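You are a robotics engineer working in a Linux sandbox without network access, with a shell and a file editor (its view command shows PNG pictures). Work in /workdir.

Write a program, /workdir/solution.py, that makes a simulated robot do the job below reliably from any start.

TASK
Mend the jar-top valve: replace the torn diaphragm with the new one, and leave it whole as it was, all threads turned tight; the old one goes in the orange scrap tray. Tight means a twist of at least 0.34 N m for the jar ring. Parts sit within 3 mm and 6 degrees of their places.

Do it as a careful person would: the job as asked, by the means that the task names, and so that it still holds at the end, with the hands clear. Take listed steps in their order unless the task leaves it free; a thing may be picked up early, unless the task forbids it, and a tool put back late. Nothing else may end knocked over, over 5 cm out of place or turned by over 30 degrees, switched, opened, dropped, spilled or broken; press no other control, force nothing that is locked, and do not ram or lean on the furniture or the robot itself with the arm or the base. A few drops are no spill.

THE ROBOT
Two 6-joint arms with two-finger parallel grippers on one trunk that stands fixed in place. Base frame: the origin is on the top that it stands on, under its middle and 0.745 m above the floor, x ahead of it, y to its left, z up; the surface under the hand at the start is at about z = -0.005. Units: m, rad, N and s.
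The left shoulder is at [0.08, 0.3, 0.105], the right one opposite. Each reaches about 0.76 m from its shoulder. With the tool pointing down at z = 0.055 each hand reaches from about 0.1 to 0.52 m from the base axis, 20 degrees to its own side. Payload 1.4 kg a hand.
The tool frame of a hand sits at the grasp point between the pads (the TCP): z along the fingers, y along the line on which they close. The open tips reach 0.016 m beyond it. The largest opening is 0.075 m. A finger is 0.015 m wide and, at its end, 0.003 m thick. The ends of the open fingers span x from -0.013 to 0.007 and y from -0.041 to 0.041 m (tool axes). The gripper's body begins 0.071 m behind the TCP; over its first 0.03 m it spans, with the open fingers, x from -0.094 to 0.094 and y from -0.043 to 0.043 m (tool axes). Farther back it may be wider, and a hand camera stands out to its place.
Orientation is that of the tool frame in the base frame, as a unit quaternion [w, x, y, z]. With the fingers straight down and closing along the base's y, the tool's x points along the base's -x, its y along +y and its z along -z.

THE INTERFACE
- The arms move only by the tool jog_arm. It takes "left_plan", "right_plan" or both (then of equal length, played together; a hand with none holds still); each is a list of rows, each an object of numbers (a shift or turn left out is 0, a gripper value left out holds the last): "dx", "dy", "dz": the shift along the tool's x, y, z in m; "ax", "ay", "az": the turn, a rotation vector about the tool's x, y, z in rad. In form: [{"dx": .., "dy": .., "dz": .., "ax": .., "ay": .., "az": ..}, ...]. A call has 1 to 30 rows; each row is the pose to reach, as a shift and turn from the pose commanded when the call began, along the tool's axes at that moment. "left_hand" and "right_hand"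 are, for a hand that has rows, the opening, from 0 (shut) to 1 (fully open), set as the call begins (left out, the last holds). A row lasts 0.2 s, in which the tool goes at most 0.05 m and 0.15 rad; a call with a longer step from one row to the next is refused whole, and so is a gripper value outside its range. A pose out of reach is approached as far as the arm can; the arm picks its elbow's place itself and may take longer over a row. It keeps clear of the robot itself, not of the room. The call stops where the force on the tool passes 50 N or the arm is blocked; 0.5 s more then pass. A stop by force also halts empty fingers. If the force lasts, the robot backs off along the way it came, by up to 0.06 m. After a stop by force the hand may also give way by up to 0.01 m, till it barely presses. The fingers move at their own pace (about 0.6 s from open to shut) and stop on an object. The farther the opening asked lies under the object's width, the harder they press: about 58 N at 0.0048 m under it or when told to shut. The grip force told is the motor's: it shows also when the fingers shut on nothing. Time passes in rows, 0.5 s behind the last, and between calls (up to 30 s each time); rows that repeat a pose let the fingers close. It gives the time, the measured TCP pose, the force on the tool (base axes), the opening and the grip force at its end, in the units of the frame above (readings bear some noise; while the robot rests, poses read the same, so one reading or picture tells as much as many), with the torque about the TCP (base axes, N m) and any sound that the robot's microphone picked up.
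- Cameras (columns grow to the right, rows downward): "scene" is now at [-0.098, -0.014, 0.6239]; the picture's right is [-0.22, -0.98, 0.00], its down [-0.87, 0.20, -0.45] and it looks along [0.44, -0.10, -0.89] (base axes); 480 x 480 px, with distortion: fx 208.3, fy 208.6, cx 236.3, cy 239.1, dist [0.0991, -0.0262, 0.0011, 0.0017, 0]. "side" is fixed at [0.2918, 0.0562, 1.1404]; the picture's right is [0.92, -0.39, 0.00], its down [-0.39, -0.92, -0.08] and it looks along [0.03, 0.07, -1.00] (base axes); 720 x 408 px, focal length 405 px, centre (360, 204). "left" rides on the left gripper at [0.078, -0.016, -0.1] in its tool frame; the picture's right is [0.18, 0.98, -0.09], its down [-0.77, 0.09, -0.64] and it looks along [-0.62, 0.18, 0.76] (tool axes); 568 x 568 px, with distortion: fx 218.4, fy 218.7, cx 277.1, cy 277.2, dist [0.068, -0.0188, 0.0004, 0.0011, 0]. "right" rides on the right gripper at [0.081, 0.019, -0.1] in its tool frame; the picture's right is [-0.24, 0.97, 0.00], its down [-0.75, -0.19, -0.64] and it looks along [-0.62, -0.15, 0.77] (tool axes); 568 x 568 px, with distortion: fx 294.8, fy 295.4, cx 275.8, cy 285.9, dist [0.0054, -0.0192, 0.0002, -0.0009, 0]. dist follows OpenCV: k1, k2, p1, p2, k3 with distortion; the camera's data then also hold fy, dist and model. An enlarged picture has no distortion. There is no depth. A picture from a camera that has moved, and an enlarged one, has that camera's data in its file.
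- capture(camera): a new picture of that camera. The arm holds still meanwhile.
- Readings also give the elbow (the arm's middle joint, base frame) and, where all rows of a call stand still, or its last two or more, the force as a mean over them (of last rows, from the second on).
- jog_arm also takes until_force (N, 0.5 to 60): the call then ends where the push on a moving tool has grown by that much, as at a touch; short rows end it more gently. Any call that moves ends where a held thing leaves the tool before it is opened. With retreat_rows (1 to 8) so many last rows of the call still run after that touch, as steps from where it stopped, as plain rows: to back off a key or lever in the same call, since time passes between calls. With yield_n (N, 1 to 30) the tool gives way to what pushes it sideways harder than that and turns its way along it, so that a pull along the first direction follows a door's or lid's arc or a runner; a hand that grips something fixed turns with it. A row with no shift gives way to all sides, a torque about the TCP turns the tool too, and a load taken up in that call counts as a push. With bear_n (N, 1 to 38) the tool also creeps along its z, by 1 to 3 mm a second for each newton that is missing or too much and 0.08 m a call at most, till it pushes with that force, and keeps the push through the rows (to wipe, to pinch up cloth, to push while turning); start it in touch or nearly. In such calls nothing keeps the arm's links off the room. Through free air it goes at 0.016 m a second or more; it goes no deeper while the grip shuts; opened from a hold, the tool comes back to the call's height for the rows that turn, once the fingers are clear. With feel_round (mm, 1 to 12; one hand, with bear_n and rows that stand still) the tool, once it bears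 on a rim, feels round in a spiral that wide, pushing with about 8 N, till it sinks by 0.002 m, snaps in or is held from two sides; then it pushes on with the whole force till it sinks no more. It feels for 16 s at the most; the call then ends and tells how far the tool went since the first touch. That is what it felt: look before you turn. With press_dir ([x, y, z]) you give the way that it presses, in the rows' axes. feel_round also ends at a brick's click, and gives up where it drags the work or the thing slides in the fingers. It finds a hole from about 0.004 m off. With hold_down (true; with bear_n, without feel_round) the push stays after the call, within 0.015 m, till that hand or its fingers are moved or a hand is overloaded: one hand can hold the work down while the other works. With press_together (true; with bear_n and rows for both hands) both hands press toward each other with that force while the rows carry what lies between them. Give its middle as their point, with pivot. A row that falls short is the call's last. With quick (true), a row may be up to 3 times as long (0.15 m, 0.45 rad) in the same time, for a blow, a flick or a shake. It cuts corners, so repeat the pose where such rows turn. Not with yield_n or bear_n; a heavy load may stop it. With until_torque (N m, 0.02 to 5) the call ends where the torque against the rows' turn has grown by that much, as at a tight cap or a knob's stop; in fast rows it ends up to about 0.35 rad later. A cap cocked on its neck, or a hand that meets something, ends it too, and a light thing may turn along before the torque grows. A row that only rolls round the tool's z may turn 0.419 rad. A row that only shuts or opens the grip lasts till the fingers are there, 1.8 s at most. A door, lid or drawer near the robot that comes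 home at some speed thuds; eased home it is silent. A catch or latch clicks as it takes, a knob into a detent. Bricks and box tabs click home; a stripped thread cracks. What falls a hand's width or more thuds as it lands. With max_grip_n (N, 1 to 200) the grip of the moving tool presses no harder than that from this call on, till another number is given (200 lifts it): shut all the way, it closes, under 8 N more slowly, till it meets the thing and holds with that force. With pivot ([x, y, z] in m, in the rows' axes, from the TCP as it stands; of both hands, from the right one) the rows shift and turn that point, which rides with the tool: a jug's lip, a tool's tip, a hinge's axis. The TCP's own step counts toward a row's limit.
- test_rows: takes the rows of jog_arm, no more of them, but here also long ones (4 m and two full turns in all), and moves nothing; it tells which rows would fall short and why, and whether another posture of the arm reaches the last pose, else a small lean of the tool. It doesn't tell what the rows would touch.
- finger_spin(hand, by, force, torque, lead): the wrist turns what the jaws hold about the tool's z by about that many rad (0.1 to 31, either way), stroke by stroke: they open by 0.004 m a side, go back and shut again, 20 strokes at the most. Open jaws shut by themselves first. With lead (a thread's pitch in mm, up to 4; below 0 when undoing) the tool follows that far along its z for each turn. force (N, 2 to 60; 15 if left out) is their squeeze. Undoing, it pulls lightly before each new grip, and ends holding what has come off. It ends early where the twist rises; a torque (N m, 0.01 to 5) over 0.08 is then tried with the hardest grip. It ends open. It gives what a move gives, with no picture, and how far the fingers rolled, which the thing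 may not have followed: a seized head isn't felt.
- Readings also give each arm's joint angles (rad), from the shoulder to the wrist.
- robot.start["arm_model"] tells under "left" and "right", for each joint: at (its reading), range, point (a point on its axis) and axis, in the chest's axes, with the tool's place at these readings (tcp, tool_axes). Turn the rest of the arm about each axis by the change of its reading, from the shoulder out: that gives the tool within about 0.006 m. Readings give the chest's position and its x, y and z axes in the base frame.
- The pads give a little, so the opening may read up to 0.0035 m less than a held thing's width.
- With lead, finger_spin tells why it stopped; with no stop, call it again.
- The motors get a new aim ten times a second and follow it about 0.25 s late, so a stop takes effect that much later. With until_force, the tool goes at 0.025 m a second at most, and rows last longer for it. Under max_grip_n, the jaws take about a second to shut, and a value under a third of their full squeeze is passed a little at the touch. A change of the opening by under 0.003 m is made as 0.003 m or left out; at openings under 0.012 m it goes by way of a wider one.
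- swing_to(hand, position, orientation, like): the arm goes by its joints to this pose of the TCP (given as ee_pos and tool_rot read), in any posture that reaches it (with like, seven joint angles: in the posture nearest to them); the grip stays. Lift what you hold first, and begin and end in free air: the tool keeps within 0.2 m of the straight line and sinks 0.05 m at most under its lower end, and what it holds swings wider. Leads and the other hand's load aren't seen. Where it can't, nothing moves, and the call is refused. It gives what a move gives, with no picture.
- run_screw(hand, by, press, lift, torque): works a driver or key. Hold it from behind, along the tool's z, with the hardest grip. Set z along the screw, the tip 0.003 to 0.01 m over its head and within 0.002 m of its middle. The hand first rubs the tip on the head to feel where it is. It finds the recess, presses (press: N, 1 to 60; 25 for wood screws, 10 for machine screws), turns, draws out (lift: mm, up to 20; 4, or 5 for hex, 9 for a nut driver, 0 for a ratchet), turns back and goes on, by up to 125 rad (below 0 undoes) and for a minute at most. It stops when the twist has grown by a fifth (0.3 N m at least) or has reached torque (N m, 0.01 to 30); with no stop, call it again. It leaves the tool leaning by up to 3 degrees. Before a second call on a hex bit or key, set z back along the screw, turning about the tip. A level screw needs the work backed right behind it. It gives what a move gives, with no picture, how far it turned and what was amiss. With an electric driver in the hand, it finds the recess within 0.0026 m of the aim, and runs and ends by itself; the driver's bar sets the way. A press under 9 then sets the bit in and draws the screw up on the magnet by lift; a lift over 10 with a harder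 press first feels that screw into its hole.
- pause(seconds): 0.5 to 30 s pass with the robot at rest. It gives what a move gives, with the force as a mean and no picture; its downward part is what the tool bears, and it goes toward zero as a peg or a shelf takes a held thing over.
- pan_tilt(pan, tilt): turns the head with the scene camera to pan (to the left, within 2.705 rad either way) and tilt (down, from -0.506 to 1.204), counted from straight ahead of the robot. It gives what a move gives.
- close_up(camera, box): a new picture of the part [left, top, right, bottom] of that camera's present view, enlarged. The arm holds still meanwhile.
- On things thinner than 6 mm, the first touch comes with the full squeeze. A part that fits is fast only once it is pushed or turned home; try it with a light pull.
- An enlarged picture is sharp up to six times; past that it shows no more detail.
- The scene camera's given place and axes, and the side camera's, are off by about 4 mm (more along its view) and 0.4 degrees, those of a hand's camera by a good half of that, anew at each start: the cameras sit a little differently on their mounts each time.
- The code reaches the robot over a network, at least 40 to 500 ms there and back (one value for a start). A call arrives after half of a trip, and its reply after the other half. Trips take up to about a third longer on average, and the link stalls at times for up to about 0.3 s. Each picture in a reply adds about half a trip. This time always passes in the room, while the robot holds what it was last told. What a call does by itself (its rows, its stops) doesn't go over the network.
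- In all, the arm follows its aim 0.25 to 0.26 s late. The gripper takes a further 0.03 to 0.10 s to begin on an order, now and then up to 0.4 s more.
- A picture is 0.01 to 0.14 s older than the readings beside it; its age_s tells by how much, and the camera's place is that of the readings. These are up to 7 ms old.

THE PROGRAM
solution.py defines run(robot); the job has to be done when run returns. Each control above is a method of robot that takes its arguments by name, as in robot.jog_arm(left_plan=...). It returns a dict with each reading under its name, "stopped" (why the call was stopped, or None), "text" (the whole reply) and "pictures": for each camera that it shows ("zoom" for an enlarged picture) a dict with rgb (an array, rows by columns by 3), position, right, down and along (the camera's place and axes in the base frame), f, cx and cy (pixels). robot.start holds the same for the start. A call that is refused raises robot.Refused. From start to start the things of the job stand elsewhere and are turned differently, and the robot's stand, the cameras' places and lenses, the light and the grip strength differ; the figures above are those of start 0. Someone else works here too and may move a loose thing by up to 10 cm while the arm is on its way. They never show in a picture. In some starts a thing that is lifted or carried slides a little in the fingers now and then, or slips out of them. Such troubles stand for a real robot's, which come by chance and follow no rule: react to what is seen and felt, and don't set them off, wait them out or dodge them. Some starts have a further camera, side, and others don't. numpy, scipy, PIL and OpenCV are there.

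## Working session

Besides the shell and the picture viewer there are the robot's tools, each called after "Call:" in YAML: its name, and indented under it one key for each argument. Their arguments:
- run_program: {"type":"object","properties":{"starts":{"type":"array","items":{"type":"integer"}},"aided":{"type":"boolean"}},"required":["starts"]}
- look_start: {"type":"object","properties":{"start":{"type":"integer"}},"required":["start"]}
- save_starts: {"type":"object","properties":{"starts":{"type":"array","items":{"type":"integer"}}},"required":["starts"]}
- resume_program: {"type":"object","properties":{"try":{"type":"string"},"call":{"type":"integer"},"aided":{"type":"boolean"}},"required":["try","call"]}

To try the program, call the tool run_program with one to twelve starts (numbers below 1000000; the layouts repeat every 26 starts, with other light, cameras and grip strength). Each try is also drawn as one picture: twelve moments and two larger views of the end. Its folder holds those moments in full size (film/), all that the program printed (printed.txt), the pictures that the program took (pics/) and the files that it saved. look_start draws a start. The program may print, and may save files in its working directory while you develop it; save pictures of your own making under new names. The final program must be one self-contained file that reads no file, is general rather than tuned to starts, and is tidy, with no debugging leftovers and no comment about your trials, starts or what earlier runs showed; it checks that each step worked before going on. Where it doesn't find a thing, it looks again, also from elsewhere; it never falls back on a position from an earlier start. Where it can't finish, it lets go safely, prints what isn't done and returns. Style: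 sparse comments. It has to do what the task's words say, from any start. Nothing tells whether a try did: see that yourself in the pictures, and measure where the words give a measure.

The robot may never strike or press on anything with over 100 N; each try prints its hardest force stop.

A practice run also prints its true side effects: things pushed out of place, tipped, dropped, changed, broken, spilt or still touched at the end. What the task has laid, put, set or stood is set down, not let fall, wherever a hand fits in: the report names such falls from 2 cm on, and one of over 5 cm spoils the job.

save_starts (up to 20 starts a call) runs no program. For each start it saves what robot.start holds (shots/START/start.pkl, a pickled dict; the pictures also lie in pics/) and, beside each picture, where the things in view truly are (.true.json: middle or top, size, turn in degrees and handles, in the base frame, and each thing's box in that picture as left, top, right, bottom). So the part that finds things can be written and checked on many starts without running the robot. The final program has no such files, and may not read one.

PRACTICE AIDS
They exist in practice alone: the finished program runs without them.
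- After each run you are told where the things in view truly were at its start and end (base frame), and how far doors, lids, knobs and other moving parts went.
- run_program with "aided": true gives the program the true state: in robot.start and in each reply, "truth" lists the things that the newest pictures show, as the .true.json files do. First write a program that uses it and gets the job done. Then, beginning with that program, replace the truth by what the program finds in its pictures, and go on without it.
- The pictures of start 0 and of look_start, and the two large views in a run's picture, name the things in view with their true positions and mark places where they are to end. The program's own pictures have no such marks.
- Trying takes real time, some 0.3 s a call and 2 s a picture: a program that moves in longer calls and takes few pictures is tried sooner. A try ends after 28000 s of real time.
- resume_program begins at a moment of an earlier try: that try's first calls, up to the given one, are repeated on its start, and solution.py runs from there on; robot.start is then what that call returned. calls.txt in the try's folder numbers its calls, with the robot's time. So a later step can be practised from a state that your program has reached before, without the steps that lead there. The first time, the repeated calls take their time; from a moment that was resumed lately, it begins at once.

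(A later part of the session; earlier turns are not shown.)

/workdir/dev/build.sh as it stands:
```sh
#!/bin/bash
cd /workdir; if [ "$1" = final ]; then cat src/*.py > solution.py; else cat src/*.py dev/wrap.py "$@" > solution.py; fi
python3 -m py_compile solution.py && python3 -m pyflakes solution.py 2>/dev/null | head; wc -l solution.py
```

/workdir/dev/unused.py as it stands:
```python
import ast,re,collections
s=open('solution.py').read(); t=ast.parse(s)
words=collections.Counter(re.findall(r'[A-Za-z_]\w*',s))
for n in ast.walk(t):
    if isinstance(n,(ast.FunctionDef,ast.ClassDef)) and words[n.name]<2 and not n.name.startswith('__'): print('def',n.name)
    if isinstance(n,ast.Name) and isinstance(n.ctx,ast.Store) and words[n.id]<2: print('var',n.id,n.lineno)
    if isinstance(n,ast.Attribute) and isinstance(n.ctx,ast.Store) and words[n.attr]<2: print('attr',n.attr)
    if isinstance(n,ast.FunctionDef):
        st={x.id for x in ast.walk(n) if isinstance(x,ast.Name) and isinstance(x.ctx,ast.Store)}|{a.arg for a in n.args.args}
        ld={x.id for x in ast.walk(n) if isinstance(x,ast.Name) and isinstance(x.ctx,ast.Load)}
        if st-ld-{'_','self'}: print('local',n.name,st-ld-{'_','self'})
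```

View /tmp/a.png

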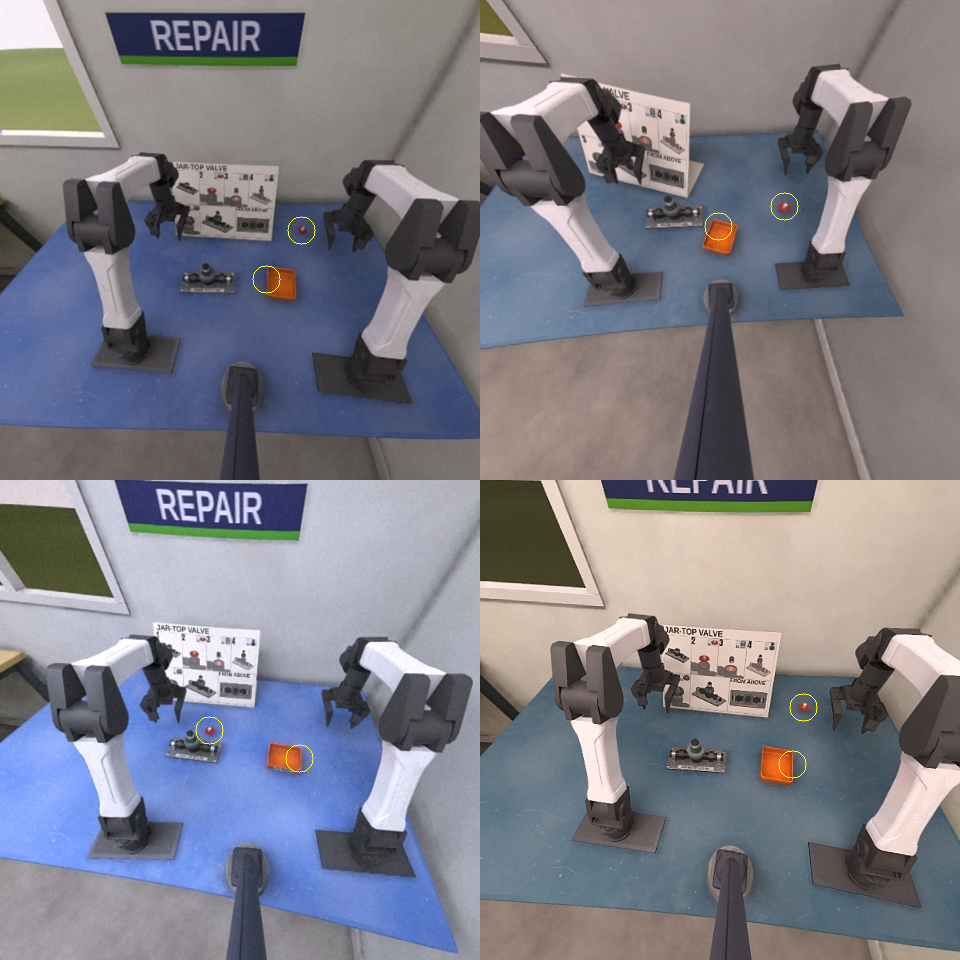

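```bash
cd /workdir && dev/build.sh final && python3 dev/unused.py; awk 'length>120' solution.py | head; grep -n -i -E "print|open\(|pickle|truth|debug|start [0-9]|trial" solution.py; cp -r src dev/src_good4; cat src/a_geom.py src/c_shapes.py src/d_locate.py
```

```text
1835 solution.py
local outline {'eye'}
800:    def open(self, width):
975:        printed = np.minimum(abs(grey - cv2.GaussianBlur(grey, (0, 0), 3)) / 0.1, 1) * (sample(view.hidden, uv) < 0.5)
976:        self.find_leaflet(covered, printed)
979:                 (printed, (0, 0.09, -0.04, 0.04), 0.5)]
985:    def find_leaflet(self, covered, printed):
988:                 (covered, (0.24, 0.28, -0.01, 0.03), -0.3), (printed * covered, (0, 0.18, 0.05, 0.28), 1.5)]
1658:        self.arm.open(self.gape)
1753:        self.arm.open(OPEN)
1782:            arm.open(OPEN)
1820:                print(f"The {arm.side} hand is not drawn back: {trouble}.")
1834:        print(f"Stopped: {trouble}. Not done: {'; '.join(undone)}.")
"""Replace the diaphragm of a jar-top valve.

The valve is taken apart (ring, bonnet, spring, torn diaphragm) and built up again round the
new diaphragm. The arms' readings are too coarse for that, so each grasp and each insertion is
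steered by fitting the known outlines of the parts and of the valve's plate to hand pictures.
"""
from dataclasses import dataclass, replace
from itertools import product

import cv2
import numpy as np
from scipy import ndimage
from scipy.optimize import least_squares
from scipy.spatial import ConvexHull
from scipy.spatial.transform import Rotation

MM = 0.001
UP = np.array([0.0, 0.0, 1.0])
DOWN = np.diag([-1.0, 1.0, -1.0])


class Trouble(Exception):
    """A step did not work."""


# ---------------------------------------------------------------- poses

def rexp(v):
    return cv2.Rodrigues(np.asarray(v, float))[0]


def rlog(R):
    return Rotation.from_matrix(R).as_rotvec()


def rz(angle):
    return rexp([0.0, 0.0, angle])


def unit(v):
    return v / np.maximum(np.linalg.norm(v, axis=-1, keepdims=True), 1e-12)


def norm(v):
    return np.linalg.norm(v, axis=-1)


def wrap(angle):
    return (angle + np.pi) % (2 * np.pi) - np.pi


def pose(R=np.eye(3), p=(0, 0, 0)):
    T = np.eye(4)
    T[:3, :3], T[:3, 3] = R, p
    return T


def inv(T):
    return pose(T[:3, :3].T, -T[:3, :3].T @ T[:3, 3])


def apply(T, X):
    return np.asarray(X) @ T[:3, :3].T + T[:3, 3]


def moved(T, shift=(0, 0, 0), turn=(0, 0, 0)):
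    """T shifted and turned about its own origin, both along the outer frame's axes."""
    return pose(rexp(turn) @ T[:3, :3], T[:3, 3] + shift)


def gap(A, B):
    """The shift and the turn that take A to B."""
    return B[:3, 3] - A[:3, 3], rlog(B[:3, :3] @ A[:3, :3].T)


def between(A, B, step, turn):
    """Poses from after A up to B, no farther apart than step and turn."""
    shift, swivel = gap(A, B)
    count = int(max(norm(shift) / step, norm(swivel) / turn)) + 1
    return [moved(A, shift * i / count, swivel * i / count) for i in range(1, count + 1)]


def about(point, turn):
    """The motion that turns about an axis through point."""
    R = rexp(turn)
    return pose(R, point - R @ point)


def swing(a, b):
    """The least turn that takes the direction a to b."""
    axis = np.cross(a, b)
    return unit(axis) * np.arctan2(norm(axis), a @ b)


def lean(T):
    return np.arccos(np.clip(T[2, 2], -1, 1))


def tilted(R, tilt):
    """R, turned by the least that makes its z lean by tilt."""
    axis = unit(np.cross(UP, R[:, 2] + 1e-6 * R[:, 0]))
    return rexp(axis * (tilt - lean(R))) @ R


# ---------------------------------------------------------------- shapes (mm, at nominal size)

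class Lathe:
    """A turned solid: its closed profile and its visible rims, both as (radius, height)."""

    def __init__(self, profile, rims=None, frame=np.eye(4)):
        self.profile, self.frame = np.array(profile, float), frame
        self.rims = [(r, z) for r, z in profile if r] if rims is None else rims
        self.radius, self.top = self.profile.max(0)
        self.low = self.profile[:, 1].min() - 2
        solid = np.zeros((int(4 * (self.top - self.low)) + 8, int(4 * self.radius) + 8), np.uint8)
        cv2.fillPoly(solid, [np.round(4 * (self.profile - [0, self.low])).astype(np.int32)], 1)
        self.solid = cv2.erode(solid, disc(2)) > 0

    def outline(self, eye):
        eye = apply(inv(self.frame), eye)
        points, tangents = [], []
        for r, z in self.rims:
            X = circle(r, z, int(20 + 2 * round(r)))
            points.append(X)
            tangents.append(np.cross(UP, X) / r)
        for (r0, z0), (r1, z1) in zip(self.profile, self.profile[1:]):
            if z1 - z0 > 4 and r0 == r1 > 0:
                z = np.linspace(z0 + 1, z1 - 1, int(np.clip(round(z1 - z0) // 2, 3, 8)))
                for side in (-1, 1):
                    a = np.arctan2(eye[1], eye[0]) + side * np.arccos(min(1, r0 / (norm(eye[:2]) + 1e-9)))
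                    points.append([r0 * np.cos(a), r0 * np.sin(a), 0] + z[:, None] * UP)
                    tangents.append(np.tile(UP, (len(z), 1)))
        return apply(self.frame, np.vstack(points)), np.vstack(tangents) @ self.frame[:3, :3].T

    def holds(self, X):
        X = apply(inv(self.frame), X)
        row = np.clip(np.round(4 * (X[..., 2] - self.low)), 0, self.solid.shape[0] - 1)
        column = np.minimum(np.round(4 * np.hypot(X[..., 0], X[..., 1])), self.solid.shape[1] - 1)
        return self.solid[row.astype(int), column.astype(int)]

    def hulls(self):
        return [apply(self.frame, np.vstack([circle(r0, z0), circle(r1, z1)]))
                for (r0, z0), (r1, z1) in zip(self.profile, self.profile[1:]) if z1 > z0]


class Coil:
    """A right-handed coil spring with a flat half turn at each end."""

    def __init__(self, mean_radius, wire, top, turns):
        self.top, self.radius, self.wire = top, mean_radius + wire, wire
        t = np.linspace(0, turns, 139)
        z = np.interp(t, [0.5, turns - 0.5], [wire, top - wire])
        self.line = np.c_[mean_radius * np.cos(2 * np.pi * t), mean_radius * np.sin(2 * np.pi * t), z]

    def outline(self, eye):
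        return self.line, unit(np.gradient(self.line, axis=0))

    def holds(self, X):
        return np.zeros(X.shape[:-1], bool)

    def hulls(self):
        return [np.vstack([circle(self.radius, 0), circle(self.radius, self.top)])]


class Fixture:
    """The valve's body and pipes on their plate; the origin is on the bench, under the valve's axis."""

    top, radius, thickness = 61.5, 100.0, 7.15

    def __init__(self):
        self.corners = rectangle(-101.0, 100.3, -45.0, 45.2, self.thickness)
        label = rectangle(-61.15, 60.45, -42.15, -29.7, self.thickness)
        lines = [np.linspace(a, b, int(norm(b - a) / pitch) + 4)[1:-1]
                 for loop, pitch in ((self.corners, 3), (label, 5)) for a, b in zip(loop, np.roll(loop, -1, 0))]
        self.lines = np.vstack(lines), np.vstack([unit(np.gradient(X, axis=0)) for X in lines])
        pipe = [(0, 20), (12.9, 20), (12.9, 41.2), (18, 41.2), (17.9, 58), (12.9, 58), (12.9, 70.8),
                (14.5, 70.8), (14.5, 82.8), (12.9, 82.8), (12.9, 90.8), (0, 90.8)]
        self.solids = [Lathe(pipe, [pipe[7], pipe[8], pipe[10]], pose(rexp([0, way, 0]), [-0.35, 0.1, 27.75]))
                       for way in (-np.pi / 2, np.pi / 2)]
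        self.solids.append(Lathe([(0, 7), (25, 7), (25.5, self.top), (23.5, self.top), (23.5, 53), (18, 53),
                                  (18, 45), (0, 45)], []))

    def outline(self, eye):
        return [np.vstack(rows) for rows in zip(self.lines, *(s.outline(eye) for s in self.solids[:2]))]

    def holds(self, X):
        return np.any([s.holds(X) for s in self.solids], 0)

    def hulls(self):
        plate = np.vstack([self.corners, self.corners * [1, 1, 0]])
        return [plate] + [np.vstack(s.hulls()) for s in self.solids]


def rectangle(x0, x1, y0, y1, z):
    return np.array([[x0, y0, z], [x1, y0, z], [x1, y1, z], [x0, y1, z]], float)


def circle(r, z, count=24):
    a = np.linspace(0, 2 * np.pi, count, endpoint=False)
    return np.c_[r * np.cos(a), r * np.sin(a), np.full(count, z)]


class Thing:
    """A shape at the pose T; scale is metres per nominal millimetre."""

    def __init__(self, shape, T, scale):
        self.shape, self.T, self.scale = shape, T, scale

    def at(self, T):
        return Thing(self.shape, T, self.scale)

    def world(self, X):
        return apply(self.T, np.asarray(X) * self.scale)

    def local(self, X):
        return apply(inv(self.T), X) / self.scale

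    def point(self, height):
        return self.world(height * UP)

    @property
    def middle(self):
        return self.point(self.shape.top / 2)

    @property
    def size(self):
        """The radius of a ball round the middle that holds it."""
        return np.hypot(self.shape.radius, self.shape.top / 2) * self.scale

    def nudged(self, x):
        """Shifted by x[:3], then tilted by x[3:5] and spun by x[5] about its own middle and axes."""
        R = self.T[:3, :3] @ rexp([x[3], x[4], 0]) @ rz(x[5])
        return self.at(pose(R, self.middle + x[:3] - R[:, 2] * self.shape.top / 2 * self.scale))

    def flipped(self):
        return self.nudged([0, 0, 0, np.pi, 0, 0])

    def hulls(self):
        return [self.world(X) for X in self.shape.hulls()]

    def heights(self):
        return np.vstack(self.hulls())[:, 2]

    def hides(self, X, eye):
        X, eye = self.local(X), self.local(eye)
        way = np.r_[0.7:8:0.7, 8:130:2.0]
        return self.shape.holds(X[:, None] + unit(eye - X)[:, None] * way[:, None]).any(1)

    def outline(self, eye, others=None):
        """Points and tangents of the edges; with others (things in the way), also which are visible."""
        X, tangent = self.shape.outline(self.local(eye))
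        X = self.world(X)
        seen = None if others is None else ~np.any([t.hides(X, eye) for t in (self, *others)], 0)
        return X, tangent @ self.T[:3, :3].T, seen


@dataclass(eq=False)
class Part:
    """A part of the valve and how it is handled; lengths are nominal millimetres, tilts degrees."""

    name: str
    shape: object
    seat: float          # the height of its underside when it is in its place,
    gate: float          # where it meets what guides it,
    clear: float         # and where it is free of all below it
    grips: tuple         # (up to which tilt, height, width, newtons)
    rests: tuple         # the tilts at which it can lie
    frees: tuple         # the tilts at which it may be let go
    enough: float = 0.2  # the least fit that counts as seeing it
    play: float = 0.5    # how closely it is lined up
    thread: float = 0    # how far it is screwed down from where it comes to rest
    tints: tuple = ()    # (colour, least, most) for the logarithm of red over that colour

    @property
    def rest(self):
        return self.seat + self.thread

    def grip(self, thing):
        return next(grip for most, *grip in self.grips if np.degrees(lean(thing.T)) <= most)

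    @property
    def force(self):
        return min(grip[-1] for grip in self.grips)


FIXTURE = Fixture()
RING = Part("jar ring",
            Lathe([(26, 0), (29, 0), (29, 17.3), (26.4, 20.3), (18.65, 20.3), (18.65, 15.8), (26, 15.8)]),
            seat=49.5, gate=63, clear=111, grips=((180, 13.5, 58.3, 55),), rests=(0, 90, 180),
            frees=(0, 20, 40, 90, 98, 180), thread=6.5)
BONNET = Part("bonnet",
              Lathe([(0, 0), (22.2, 0), (22.2, 9), (17.65, 9), (17.65, 20), (15.1, 25.1), (12.1, 25.1), (12.4, 32),
                     (12.4, 46.35), (12.1, 52.4), (10, 54.5), (0, 54.5)]),
              seat=56.2, gate=62, clear=77, grips=((60, 36, 24.3, 35), (115, 44, 24.3, 35), (180, 4.5, 44.4, 35)),
              rests=(0, 103, 180), frees=(0, 12, 24, 103, 135))
SPRING = Part("spring", Coil(8.45, 0.8, 20, 6),
              seat=56.2, gate=71, clear=71, grips=((180, 12, 18.3, 15),), rests=(0, 90), frees=(0, 12, 22, 90),
              enough=0.33, play=1.0)
TORN = Part("torn diaphragm",
            Lathe([(0, 0), (12.2, 0), (12.2, 6), (22, 6), (22, 8.3), (6.55, 8.3), (6.55, 21.6), (5.1, 23.1),
                   (0, 23.1)]),
            seat=47.7, gate=56, clear=62, grips=((115, 17.5, 13, 25), (152, 7, 44, 5), (180, -2, 24.4, 20)),
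            rests=(0, 36, 140, 180), frees=(0, 18, 36, 60, 140), tints=((BLUE, 0.1, 0.8), (GREEN, -0.1, 0.45)))
NEW = replace(TORN, name="new diaphragm", tints=((GREEN, 0.45, np.inf),))


# ---------------------------------------------------------------- finding a shape near a guess

def line_field(view, wire=None):
    """Per pixel, the doubled direction across the edge there, or across a bright wire of that radius."""
    if wire is None:
        image = np.sqrt(cv2.GaussianBlur(view.rgb, (0, 0), 1.0) + 20)
        gx, gy = cv2.Sobel(image, -1, 1, 0), cv2.Sobel(image, -1, 0, 1)
        field = np.dstack([(gx * gx - gy * gy).sum(2), 2 * (gx * gy).sum(2)])
        return field / (norm(field)[..., None] + 1.5)
    blur = max(0.8 * wire, 0.8)
    image = cv2.GaussianBlur(np.log(view.rgb[..., :2].mean(2) + 20), (0, 0), blur) * np.float32(blur ** 2 / 4)
    field = np.dstack([cv2.Sobel(image, -1, 0, 2) - cv2.Sobel(image, -1, 2, 0), -2 * cv2.Sobel(image, -1, 1, 1)])
    return field / (norm(field)[..., None] + 0.06)


def agreement(field, uv, normal):
    seen, (a, b) = sample(field, uv), np.moveaxis(normal, -1, 0)
    return seen[..., 0] * (a * a - b * b) + seen[..., 1] * 2 * a * b


def envelope_match(edges, uv, wire):
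    """For each set of points on a wire: how well edges run round the whole of it, and none farther out."""
    outward = np.float32(circle(1, 0, 40)[:, :2])
    rim = np.take_along_axis(uv, (outward @ np.float32(uv).swapaxes(1, 2)).argmax(2)[..., None], 1)
    bands = agreement(edges, rim + outward * wire * np.reshape([0.85, 1.5, 1.9, 2.5, 3.5], (-1, 1, 1, 1)), outward)
    return bands[0].mean(1) - np.maximum(bands[1:], 0).mean((0, 2))


def search(view, thing, spread, others, steps):
    """Anneal a cloud of nudges of thing, in steps of so many mm, to where its lines match the picture best."""
    X, tangent, seen = thing.outline(view.eye, others)
    keep = np.flatnonzero(seen)[::seen.sum() // 140 + 1]
    if len(keep) < 15:
        return np.zeros(6), 0.0
    R, coil = thing.T[:3, :3], isinstance(thing.shape, Coil)
    X, tangent = (X[keep] - thing.middle) @ R, tangent[keep] @ R
    shown = np.float32(~view.hidden)
    shown[[0, -1]] = shown[:, [0, -1]] = 0
    pixels = view.f[0] * thing.scale / view.depth(thing.middle)
    sharp = line_field(view) * shown[..., None]
    wires = line_field(view, thing.shape.wire * pixels) * shown[..., None] if coil else None
    levers = np.array([1, 1, 1, thing.size, thing.size, thing.size / (10 if coil else 1)])
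    rng = np.random.default_rng(0)
    x = np.vstack([np.zeros(6), rng.normal(size=(2000, 6)) * spread])
    for step in steps:
        turns = R @ (Rotation.from_rotvec(x[:, 3:] * [1, 1, 0]) * Rotation.from_rotvec(x[:, 3:] * UP)).as_matrix()
        points = X @ turns.swapaxes(1, 2) + (thing.middle + x[:, :3])[:, None]
        uv, normal = on_screen(view, points, tangent @ turns.swapaxes(1, 2))
        edges = cv2.GaussianBlur(sharp, (0, 0), max(0.6 * step * pixels, 0.12 * pixels, 0.5))
        match = agreement(wires if coil else edges, uv, normal).mean(1)
        if coil:
            # Seen end on, all turns would score on one ring.
            match += envelope_match(edges, uv, thing.shape.wire * pixels)
            match *= np.minimum(0.65 + norm(np.cross(turns[:, :, 2], unit(thing.middle - view.eye))), 1)
        match /= sample(shown, uv).mean(1) + 0.3
        order = np.argsort(-match / (1 + 0.015 * ((x / spread) ** 2).sum(1)))[:int(8 + 30 * min(step, 1))]
        best, score = x[order], match[order[0]]
        stride = np.minimum(spread / 2, step * MM / levers)
        x = np.vstack([best, rng.choice(best, 500) + rng.normal(size=(500, 6)) * stride * rng.random((500, 1))])
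    return best[0], score


def quality(fit):
    return fit[1]


def likeliest(fits):
    """The first fit, unless another one is clearly better."""
    best = max(fits, key=quality)
    return best if quality(best) > quality(fits[0]) + 0.04 else fits[0]


def locate(view, thing, sideways, upward, tilt, others=(), spin=1e-4, roughly=False):
    """The thing where the picture shows it, within about these spreads of its pose, and how well it fits."""
    spread = np.array([sideways, sideways, upward, tilt, tilt, spin])
    if view.depth(thing.middle) < 0.03:
        return thing, 0.0
    pixels = view.f[0] * MM / view.depth(thing.middle)
    doubt = max(sideways, upward, tilt * thing.size) / MM
    x = np.zeros(6)
    if isinstance(thing.shape, Coil):
        # One picture does not tell a coil's distance, so it may only shift the way that is more in doubt.
        spread[[2] if sideways > upward else [0, 1]], spread[5] = 0.0002, 20
        x, found = search(view, thing, spread, others, np.geomspace(max(doubt / 3, 1.2), 0.15, 9))
        return thing.nudged(x), found
    if roughly or doubt * pixels > 4:
        x, found = search(view, thing, spread, others, np.geomspace(max(doubt / 3, 1), 2 / pixels, 5))
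    if not roughly:
        x, found = fit_edges(view, lambda x, check: thing.nudged(x).outline(view.eye, others if check else None),
                             x, spread, (10, 6, 4, 3) if pixels > 2.5 else (6, 4, 2))
    return thing.nudged(x), found


def judged(view, fit, others, reach):
    """A fit that began from a wild guess, scored anew so that each spot of the picture counts once."""
    thing, found = fit
    X, tangent, seen = thing.outline(view.eye, others)
    uv = view.project(X)
    seen &= view.shows(uv)
    if isinstance(thing.shape, Coil):
        return (thing.flipped() if lean(thing.T) > np.pi / 2 else thing), found * min(seen.mean(), 0.85)
    spots = np.round(uv[seen] * view.depth(thing.middle) / view.f[0] / 0.002)
    keep = np.flatnonzero(seen)[np.unique(spots, axis=0, return_index=True)[1]]
    found = fit_edges(view, lambda x, _: (X[keep] + x, tangent[keep], True), np.zeros(3), [1e-4] * 3, [reach])[1]
    return thing, found * min(len(keep) / (0.3 * len(X)), 1)
```

Call:
run_program:
  starts: [3000,3001,3002,3003,3004,3005,3006,3007,3008,3009,3010,39]

```text
start 3000: the program ran to its end; ended at 543 s after 335 calls; force stops 0; side effects: none; picture: runs/037_start3000/film.png
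truly, at the start (base frame, m): new diaphragm middle [0.083, -0.038, 0.008], turned -94.0 degrees; valve bonnet middle [0.268, 0.263, 0.081], turned -88.0 degrees; jar ring middle [0.268, 0.263, 0.059], turned 99.0 degrees; orange scrap tray top [0.293, -0.018, 0.0], turned -78.0 degrees; leaflet middle [0.597, 0.264, 0.129], turned -91.0 degrees; scrap tray middle [0.293, -0.018, 0.01], turned -78.0 degrees
truly, at the end (base frame, m): new diaphragm middle [0.268, 0.263, 0.056], turned -34.0 degrees; valve bonnet middle [0.268, 0.263, 0.081], turned -89.0 degrees; jar ring middle [0.268, 0.263, 0.058], turned -128.0 degrees; torn diaphragm middle [0.296, -0.018, 0.012], turned -133.0 degrees; orange scrap tray top [0.293, -0.018, 0.0], turned -78.0 degrees; scrap tray middle [0.293, -0.018, 0.01], turned -78.0 degrees; leaflet middle [0.597, 0.264, 0.129], turned -91.0 degrees

start 3001: the program ran to its end; ended at 715 s after 479 calls; force stops 0; side effects: none; picture: runs/037_start3001/film.png
truly, at the start (base frame, m): new diaphragm middle [0.418, -0.147, 0.004], turned -94.0 degrees; valve bonnet middle [0.242, 0.22, 0.072], turned -90.0 degrees; jar ring middle [0.242, 0.22, 0.051], turned -90.0 degrees; orange scrap tray top [0.257, -0.108, -0.003], turned -92.0 degrees; leaflet middle [0.498, 0.139, 0.135], turned -78.0 degrees; scrap tray middle [0.257, -0.108, 0.008], turned -92.0 degrees
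truly, at the end (base frame, m): new diaphragm middle [0.242, 0.22, 0.049], turned -64.0 degrees; valve bonnet middle [0.242, 0.22, 0.072], turned -89.0 degrees; jar ring middle [0.242, 0.22, 0.051], turned -33.0 degrees; torn diaphragm middle [0.258, -0.108, 0.008], turned -118.0 degrees; orange scrap tray top [0.257, -0.108, -0.003], turned -92.0 degrees; scrap tray middle [0.257, -0.108, 0.008], turned -92.0 degrees; leaflet middle [0.498, 0.139, 0.135], turned -78.0 degrees

start 3002: the program ran to its end; ended at 749 s after 419 calls; force stops 0; side effects: none; picture: runs/037_start3002/film.png
truly, at the start (base frame, m): new diaphragm middle [0.331, -0.036, 0.011], turned 74.0 degrees; valve bonnet middle [0.338, 0.191, 0.078], turned -103.0 degrees; jar ring middle [0.338, 0.191, 0.057], turned -103.0 degrees; orange scrap tray top [0.208, 0.106, 0.003], turned -158.0 degrees; scrap tray middle [0.208, 0.106, 0.014], turned -158.0 degrees; leaflet middle [0.624, 0.056, 0.139], turned -95.0 degrees
truly, at the end (base frame, m): new diaphragm middle [0.338, 0.191, 0.055], turned 120.0 degrees; valve bonnet middle [0.338, 0.191, 0.078], turned -104.0 degrees; jar ring middle [0.338, 0.191, 0.057], turned -161.0 degrees; torn diaphragm middle [0.209, 0.103, 0.015], turned -133.0 degrees; orange scrap tray top [0.208, 0.106, 0.003], turned -158.0 degrees; scrap tray middle [0.208, 0.106, 0.014], turned -158.0 degrees

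start 3003: the program ran to its end; ended at 799 s after 518 calls; force stops 0; side effects: none; picture: runs/037_start3003/film.png
truly, at the start (base frame, m): new diaphragm middle [0.243, -0.093, 0.003], turned 30.0 degrees; valve bonnet middle [0.256, 0.09, 0.075], turned -105.0 degrees; jar ring middle [0.256, 0.09, 0.053], turned -64.0 degrees; orange scrap tray top [0.194, -0.218, -0.005], turned -100.0 degrees; scrap tray middle [0.194, -0.218, 0.005], turned -100.0 degrees; leaflet middle [0.56, 0.053, 0.123], turned -114.0 degrees
truly, at the end (base frame, m): new diaphragm middle [0.255, 0.09, 0.051], turned 30.0 degrees; valve bonnet middle [0.256, 0.09, 0.075], turned -108.0 degrees; jar ring middle [0.256, 0.09, 0.052], turned -103.0 degrees; torn diaphragm middle [0.194, -0.219, 0.007], turned 179.0 degrees; orange scrap tray top [0.194, -0.219, -0.005], turned -100.0 degrees; scrap tray middle [0.194, -0.219, 0.005], turned -100.0 degrees

start 3004: the program ran to its end; ended at 785 s after 487 calls; force stops 0; side effects: none; picture: runs/037_start3004/film.png
truly, at the start (base frame, m): new diaphragm middle [0.283, -0.348, 0.007], turned -148.0 degrees; valve bonnet middle [0.302, 0.137, 0.08], turned -85.0 degrees; jar ring middle [0.302, 0.137, 0.057], turned -85.0 degrees; orange scrap tray top [0.346, -0.161, -0.002], turned -81.0 degrees; scrap tray middle [0.346, -0.161, 0.008], turned -81.0 degrees; leaflet middle [0.495, 0.27, 0.12], turned -76.0 degrees
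truly, at the end (base frame, m): new diaphragm middle [0.301, 0.137, 0.056], turned -87.0 degrees; valve bonnet middle [0.302, 0.137, 0.08], turned -85.0 degrees; jar ring middle [0.302, 0.137, 0.057], turned -81.0 degrees; torn diaphragm middle [0.345, -0.163, 0.01], turned -130.0 degrees; orange scrap tray top [0.346, -0.161, -0.002], turned -81.0 degrees; scrap tray middle [0.346, -0.161, 0.008], turned -81.0 degrees; leaflet middle [0.495, 0.27, 0.12], turned -76.0 degrees

start 3005: the program ran to its end; ended at 681 s after 470 calls; force stops 0; side effects: none; picture: runs/037_start3005/film.png
truly, at the start (base frame, m): new diaphragm middle [0.122, 0.024, 0.003], turned -70.0 degrees; valve bonnet middle [0.225, 0.186, 0.073], turned -80.0 degrees; jar ring middle [0.225, 0.186, 0.053], turned 150.0 degrees; orange scrap tray top [0.294, -0.131, -0.004], turned -85.0 degrees; leaflet middle [0.499, 0.285, 0.135], turned -68.0 degrees; scrap tray middle [0.294, -0.131, 0.007], turned -85.0 degrees
truly, at the end (base frame, m): new diaphragm middle [0.225, 0.186, 0.05], turned -54.0 degrees; valve bonnet middle [0.225, 0.186, 0.073], turned -79.0 degrees; jar ring middle [0.225, 0.186, 0.051], turned -127.0 degrees; torn diaphragm middle [0.292, -0.134, 0.007], turned -124.0 degrees; orange scrap tray top [0.294, -0.131, -0.004], turned -85.0 degrees; leaflet middle [0.499, 0.285, 0.135], turned -68.0 degrees; scrap tray middle [0.294, -0.131, 0.007], turned -85.0 degrees

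start 3006: the program ran to its end; ended at 630 s after 428 calls; force stops 0; side effects: none; picture: runs/037_start3006/film.png
truly, at the start (base frame, m): new diaphragm middle [0.152, 0.178, 0.006], turned 0.0 degrees; valve bonnet middle [0.287, 0.086, 0.077], turned -89.0 degrees; jar ring middle [0.287, 0.086, 0.054], turned -89.0 degrees; orange scrap tray top [0.314, -0.205, -0.002], turned -93.0 degrees; leaflet middle [0.509, 0.182, 0.124], turned -92.0 degrees; scrap tray middle [0.314, -0.205, 0.009], turned -93.0 degrees
truly, at the end (base frame, m): new diaphragm middle [0.287, 0.086, 0.053], turned -46.0 degrees; valve bonnet middle [0.287, 0.087, 0.077], turned -89.0 degrees; jar ring middle [0.287, 0.086, 0.054], turned -106.0 degrees; torn diaphragm middle [0.312, -0.206, 0.01], turned -149.0 degrees; orange scrap tray top [0.314, -0.205, -0.002], turned -93.0 degrees; scrap tray middle [0.314, -0.205, 0.009], turned -93.0 degrees; leaflet middle [0.509, 0.182, 0.124], turned -92.0 degrees

start 3007: the program ran to its end; ended at 670 s after 422 calls; force stops 0; side effects: none; picture: runs/037_start3007/film.png
truly, at the start (base frame, m): new diaphragm middle [0.383, 0.154, 0.001], turned 101.0 degrees; valve bonnet middle [0.272, 0.117, 0.068], turned -95.0 degrees; jar ring middle [0.272, 0.117, 0.048], turned 26.0 degrees; orange scrap tray top [0.264, -0.177, -0.006], turned -92.0 degrees; scrap tray middle [0.264, -0.177, 0.005], turned -92.0 degrees; leaflet middle [0.559, 0.102, 0.132], turned -97.0 degrees
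truly, at the end (base frame, m): new diaphragm middle [0.272, 0.116, 0.046], turned 132.0 degrees; valve bonnet middle [0.272, 0.117, 0.068], turned -95.0 degrees; jar ring middle [0.272, 0.117, 0.047], turned -89.0 degrees; torn diaphragm middle [0.266, -0.181, 0.005], turned -140.0 degrees; orange scrap tray top [0.266, -0.179, -0.006], turned -93.0 degrees; scrap tray middle [0.266, -0.179, 0.005], turned -93.0 degrees; leaflet middle [0.559, 0.102, 0.132], turned -97.0 degrees

start 3008: the program ran to its end; ended at 685 s after 458 calls; force stops 0; side effects: none; picture: runs/037_start3008/film.png
truly, at the start (base frame, m): new diaphragm middle [0.298, 0.216, 0.011], turned 91.0 degrees; valve bonnet middle [0.281, 0.008, 0.085], turned -77.0 degrees; jar ring middle [0.281, 0.008, 0.062], turned -77.0 degrees; orange scrap tray top [0.37, -0.273, 0.002], turned -62.0 degrees; scrap tray middle [0.37, -0.273, 0.013], turned -62.0 degrees; leaflet middle [0.538, 0.187, 0.131], turned -74.0 degrees
truly, at the end (base frame, m): new diaphragm middle [0.281, 0.007, 0.06], turned 16.0 degrees; valve bonnet middle [0.28, 0.008, 0.085], turned -77.0 degrees; jar ring middle [0.281, 0.008, 0.062], turned -73.0 degrees; torn diaphragm middle [0.37, -0.275, 0.015], turned -106.0 degrees; orange scrap tray top [0.37, -0.273, 0.002], turned -62.0 degrees; scrap tray middle [0.37, -0.273, 0.013], turned -62.0 degrees; leaflet middle [0.538, 0.187, 0.131], turned -74.0 degrees

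start 3009: the program ran to its end; ended at 634 s after 430 calls; force stops 0; side effects: none; picture: runs/037_start3009/film.png
truly, at the start (base frame, m): new diaphragm middle [0.234, -0.043, 0.006], turned 108.0 degrees; valve bonnet middle [0.279, 0.183, 0.081], turned -79.0 degrees; jar ring middle [0.279, 0.183, 0.057], turned -79.0 degrees; orange scrap tray top [0.353, -0.144, -0.003], turned -92.0 degrees; scrap tray middle [0.353, -0.144, 0.008], turned -92.0 degrees; leaflet middle [0.587, 0.176, 0.121], turned -59.0 degrees
truly, at the end (base frame, m): new diaphragm middle [0.279, 0.183, 0.056], turned 138.0 degrees; valve bonnet middle [0.278, 0.183, 0.081], turned -77.0 degrees; jar ring middle [0.279, 0.183, 0.057], turned -89.0 degrees; torn diaphragm middle [0.354, -0.144, 0.01], turned -109.0 degrees; orange scrap tray top [0.353, -0.144, -0.003], turned -92.0 degrees; scrap tray middle [0.353, -0.144, 0.008], turned -92.0 degrees; leaflet middle [0.587, 0.176, 0.121], turned -59.0 degrees

start 3010: the program ran to its end; ended at 630 s after 421 calls; force stops 0; side effects: none; picture: runs/037_start3010/film.png
truly, at the start (base frame, m): new diaphragm middle [0.192, -0.139, 0.003], turned 70.0 degrees; valve bonnet middle [0.299, 0.295, 0.07], turned -89.0 degrees; jar ring middle [0.299, 0.295, 0.049], turned -24.0 degrees; orange scrap tray top [0.36, 0.089, -0.005], turned -88.0 degrees; scrap tray middle [0.36, 0.089, 0.005], turned -88.0 degrees; leaflet middle [0.635, 0.373, 0.123], turned -81.0 degrees
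truly, at the end (base frame, m): new diaphragm middle [0.299, 0.295, 0.048], turned 56.0 degrees; valve bonnet middle [0.299, 0.295, 0.07], turned -89.0 degrees; jar ring middle [0.299, 0.295, 0.049], turned -65.0 degrees; torn diaphragm middle [0.361, 0.088, 0.006], turned -120.0 degrees; orange scrap tray top [0.36, 0.089, -0.005], turned -88.0 degrees; scrap tray middle [0.36, 0.089, 0.005], turned -88.0 degrees; leaflet middle [0.635, 0.373, 0.123], turned -81.0 degrees

start 39: the program ran to its end; ended at 700 s after 488 calls; force stops 0; side effects: none; picture: runs/037_start39/film.png
truly, at the start (base frame, m): new diaphragm middle [0.243, -0.093, 0.003], turned 30.0 degrees; valve bonnet middle [0.256, 0.09, 0.075], turned -105.0 degrees; jar ring middle [0.256, 0.09, 0.053], turned -64.0 degrees; orange scrap tray top [0.194, -0.218, -0.005], turned -100.0 degrees; scrap tray middle [0.194, -0.218, 0.005], turned -100.0 degrees; leaflet middle [0.56, 0.053, 0.123], turned -114.0 degrees
truly, at the end (base frame, m): new diaphragm middle [0.255, 0.09, 0.051], turned 106.0 degrees; valve bonnet middle [0.255, 0.091, 0.075], turned -104.0 degrees; jar ring middle [0.256, 0.09, 0.052], turned -43.0 degrees; torn diaphragm middle [0.191, -0.221, 0.007], turned 180.0 degrees; orange scrap tray top [0.194, -0.219, -0.005], turned -100.0 degrees; scrap tray middle [0.194, -0.219, 0.005], turned -100.0 degrees
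```

```bash
cd /workdir && cat dev/tight.sh; for d in runs/037_*; do echo -n "$d: "; cat $d/printed.txt | head -3; echo; done; dev/tight.sh runs/037_*; ls runs/037_start3000; tail -5 runs/037_start3000/calls.txt; df -h /workdir | tail -1
```

```text
#!/bin/bash
for d in "$@"; do awk -v d=${d#runs/} '/> screw_on/{s=1} s&&/follow/{match($0,/Mz -?[0-9.]+/); m=substr($0,RSTART+3,RLENGTH-3); match($0,/ h -?[0-9]+/); h=substr($0,RSTART+3,RLENGTH-3); w=$NF; if(w<66){n++; M[n]=m; H[n]=h}} s&&/see_part ring/&&!(k++%2){match($0,/low \[[^]]*\]/); L=substr($0,RSTART,RLENGTH)} END{printf "%s",d; for(i=n-7;i<=n;i++) printf " %s@%s",M[i],H[i]; print " "L}' $d/out.txt; done | sed 's/  */ /g'
runs/037_start3000: 
runs/037_start3001: 
runs/037_start3002: 
runs/037_start3003: 
runs/037_start3004: 
runs/037_start3005: 
runs/037_start3006: 
runs/037_start3007: 
runs/037_start3008: 
runs/037_start3009: 
runs/037_start3010: 
runs/037_start39: 
calls.txt
film
film.png
pics
printed.txt
solution.py
331 534.0 s close_up
332 536.5 s jog_arm
333 536.7 s capture
334 537.4 s close_up
335 542.8 s jog_arm
/dev/vda        252G   15G   67G  18% /awk: fatal: cannot open file `runs/037_start3000/out.txt' for reading: No such file or directory
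awk: fatal: cannot open file `runs/037_start3001/out.txt' for reading: No such file or directory
awk: fatal: cannot open file `runs/037_start3002/out.txt' for reading: No such file or directory
awk: fatal: cannot open file `runs/037_start3003/out.txt' for reading: No such file or directory
awk: fatal: cannot open file `runs/037_start3004/out.txt' for reading: No such file or directory
awk: fatal: cannot open file `runs/037_start3005/out.txt' for reading: No such file or directory
awk: fatal: cannot open file `runs/037_start3006/out.txt' for reading: No such file or directory
awk: fatal: cannot open file `runs/037_start3007/out.txt' for reading: No such file or directory
awk: fatal: cannot open file `runs/037_start3008/out.txt' for reading: No such file or directory
awk: fatal: cannot open file `runs/037_start3009/out.txt' for reading: No such file or directory
awk: fatal: cannot open file `runs/037_start3010/out.txt' for reading: No such file or directory
awk: fatal: cannot open file `runs/037_start39/out.txt' for reading: No such file or directory
```

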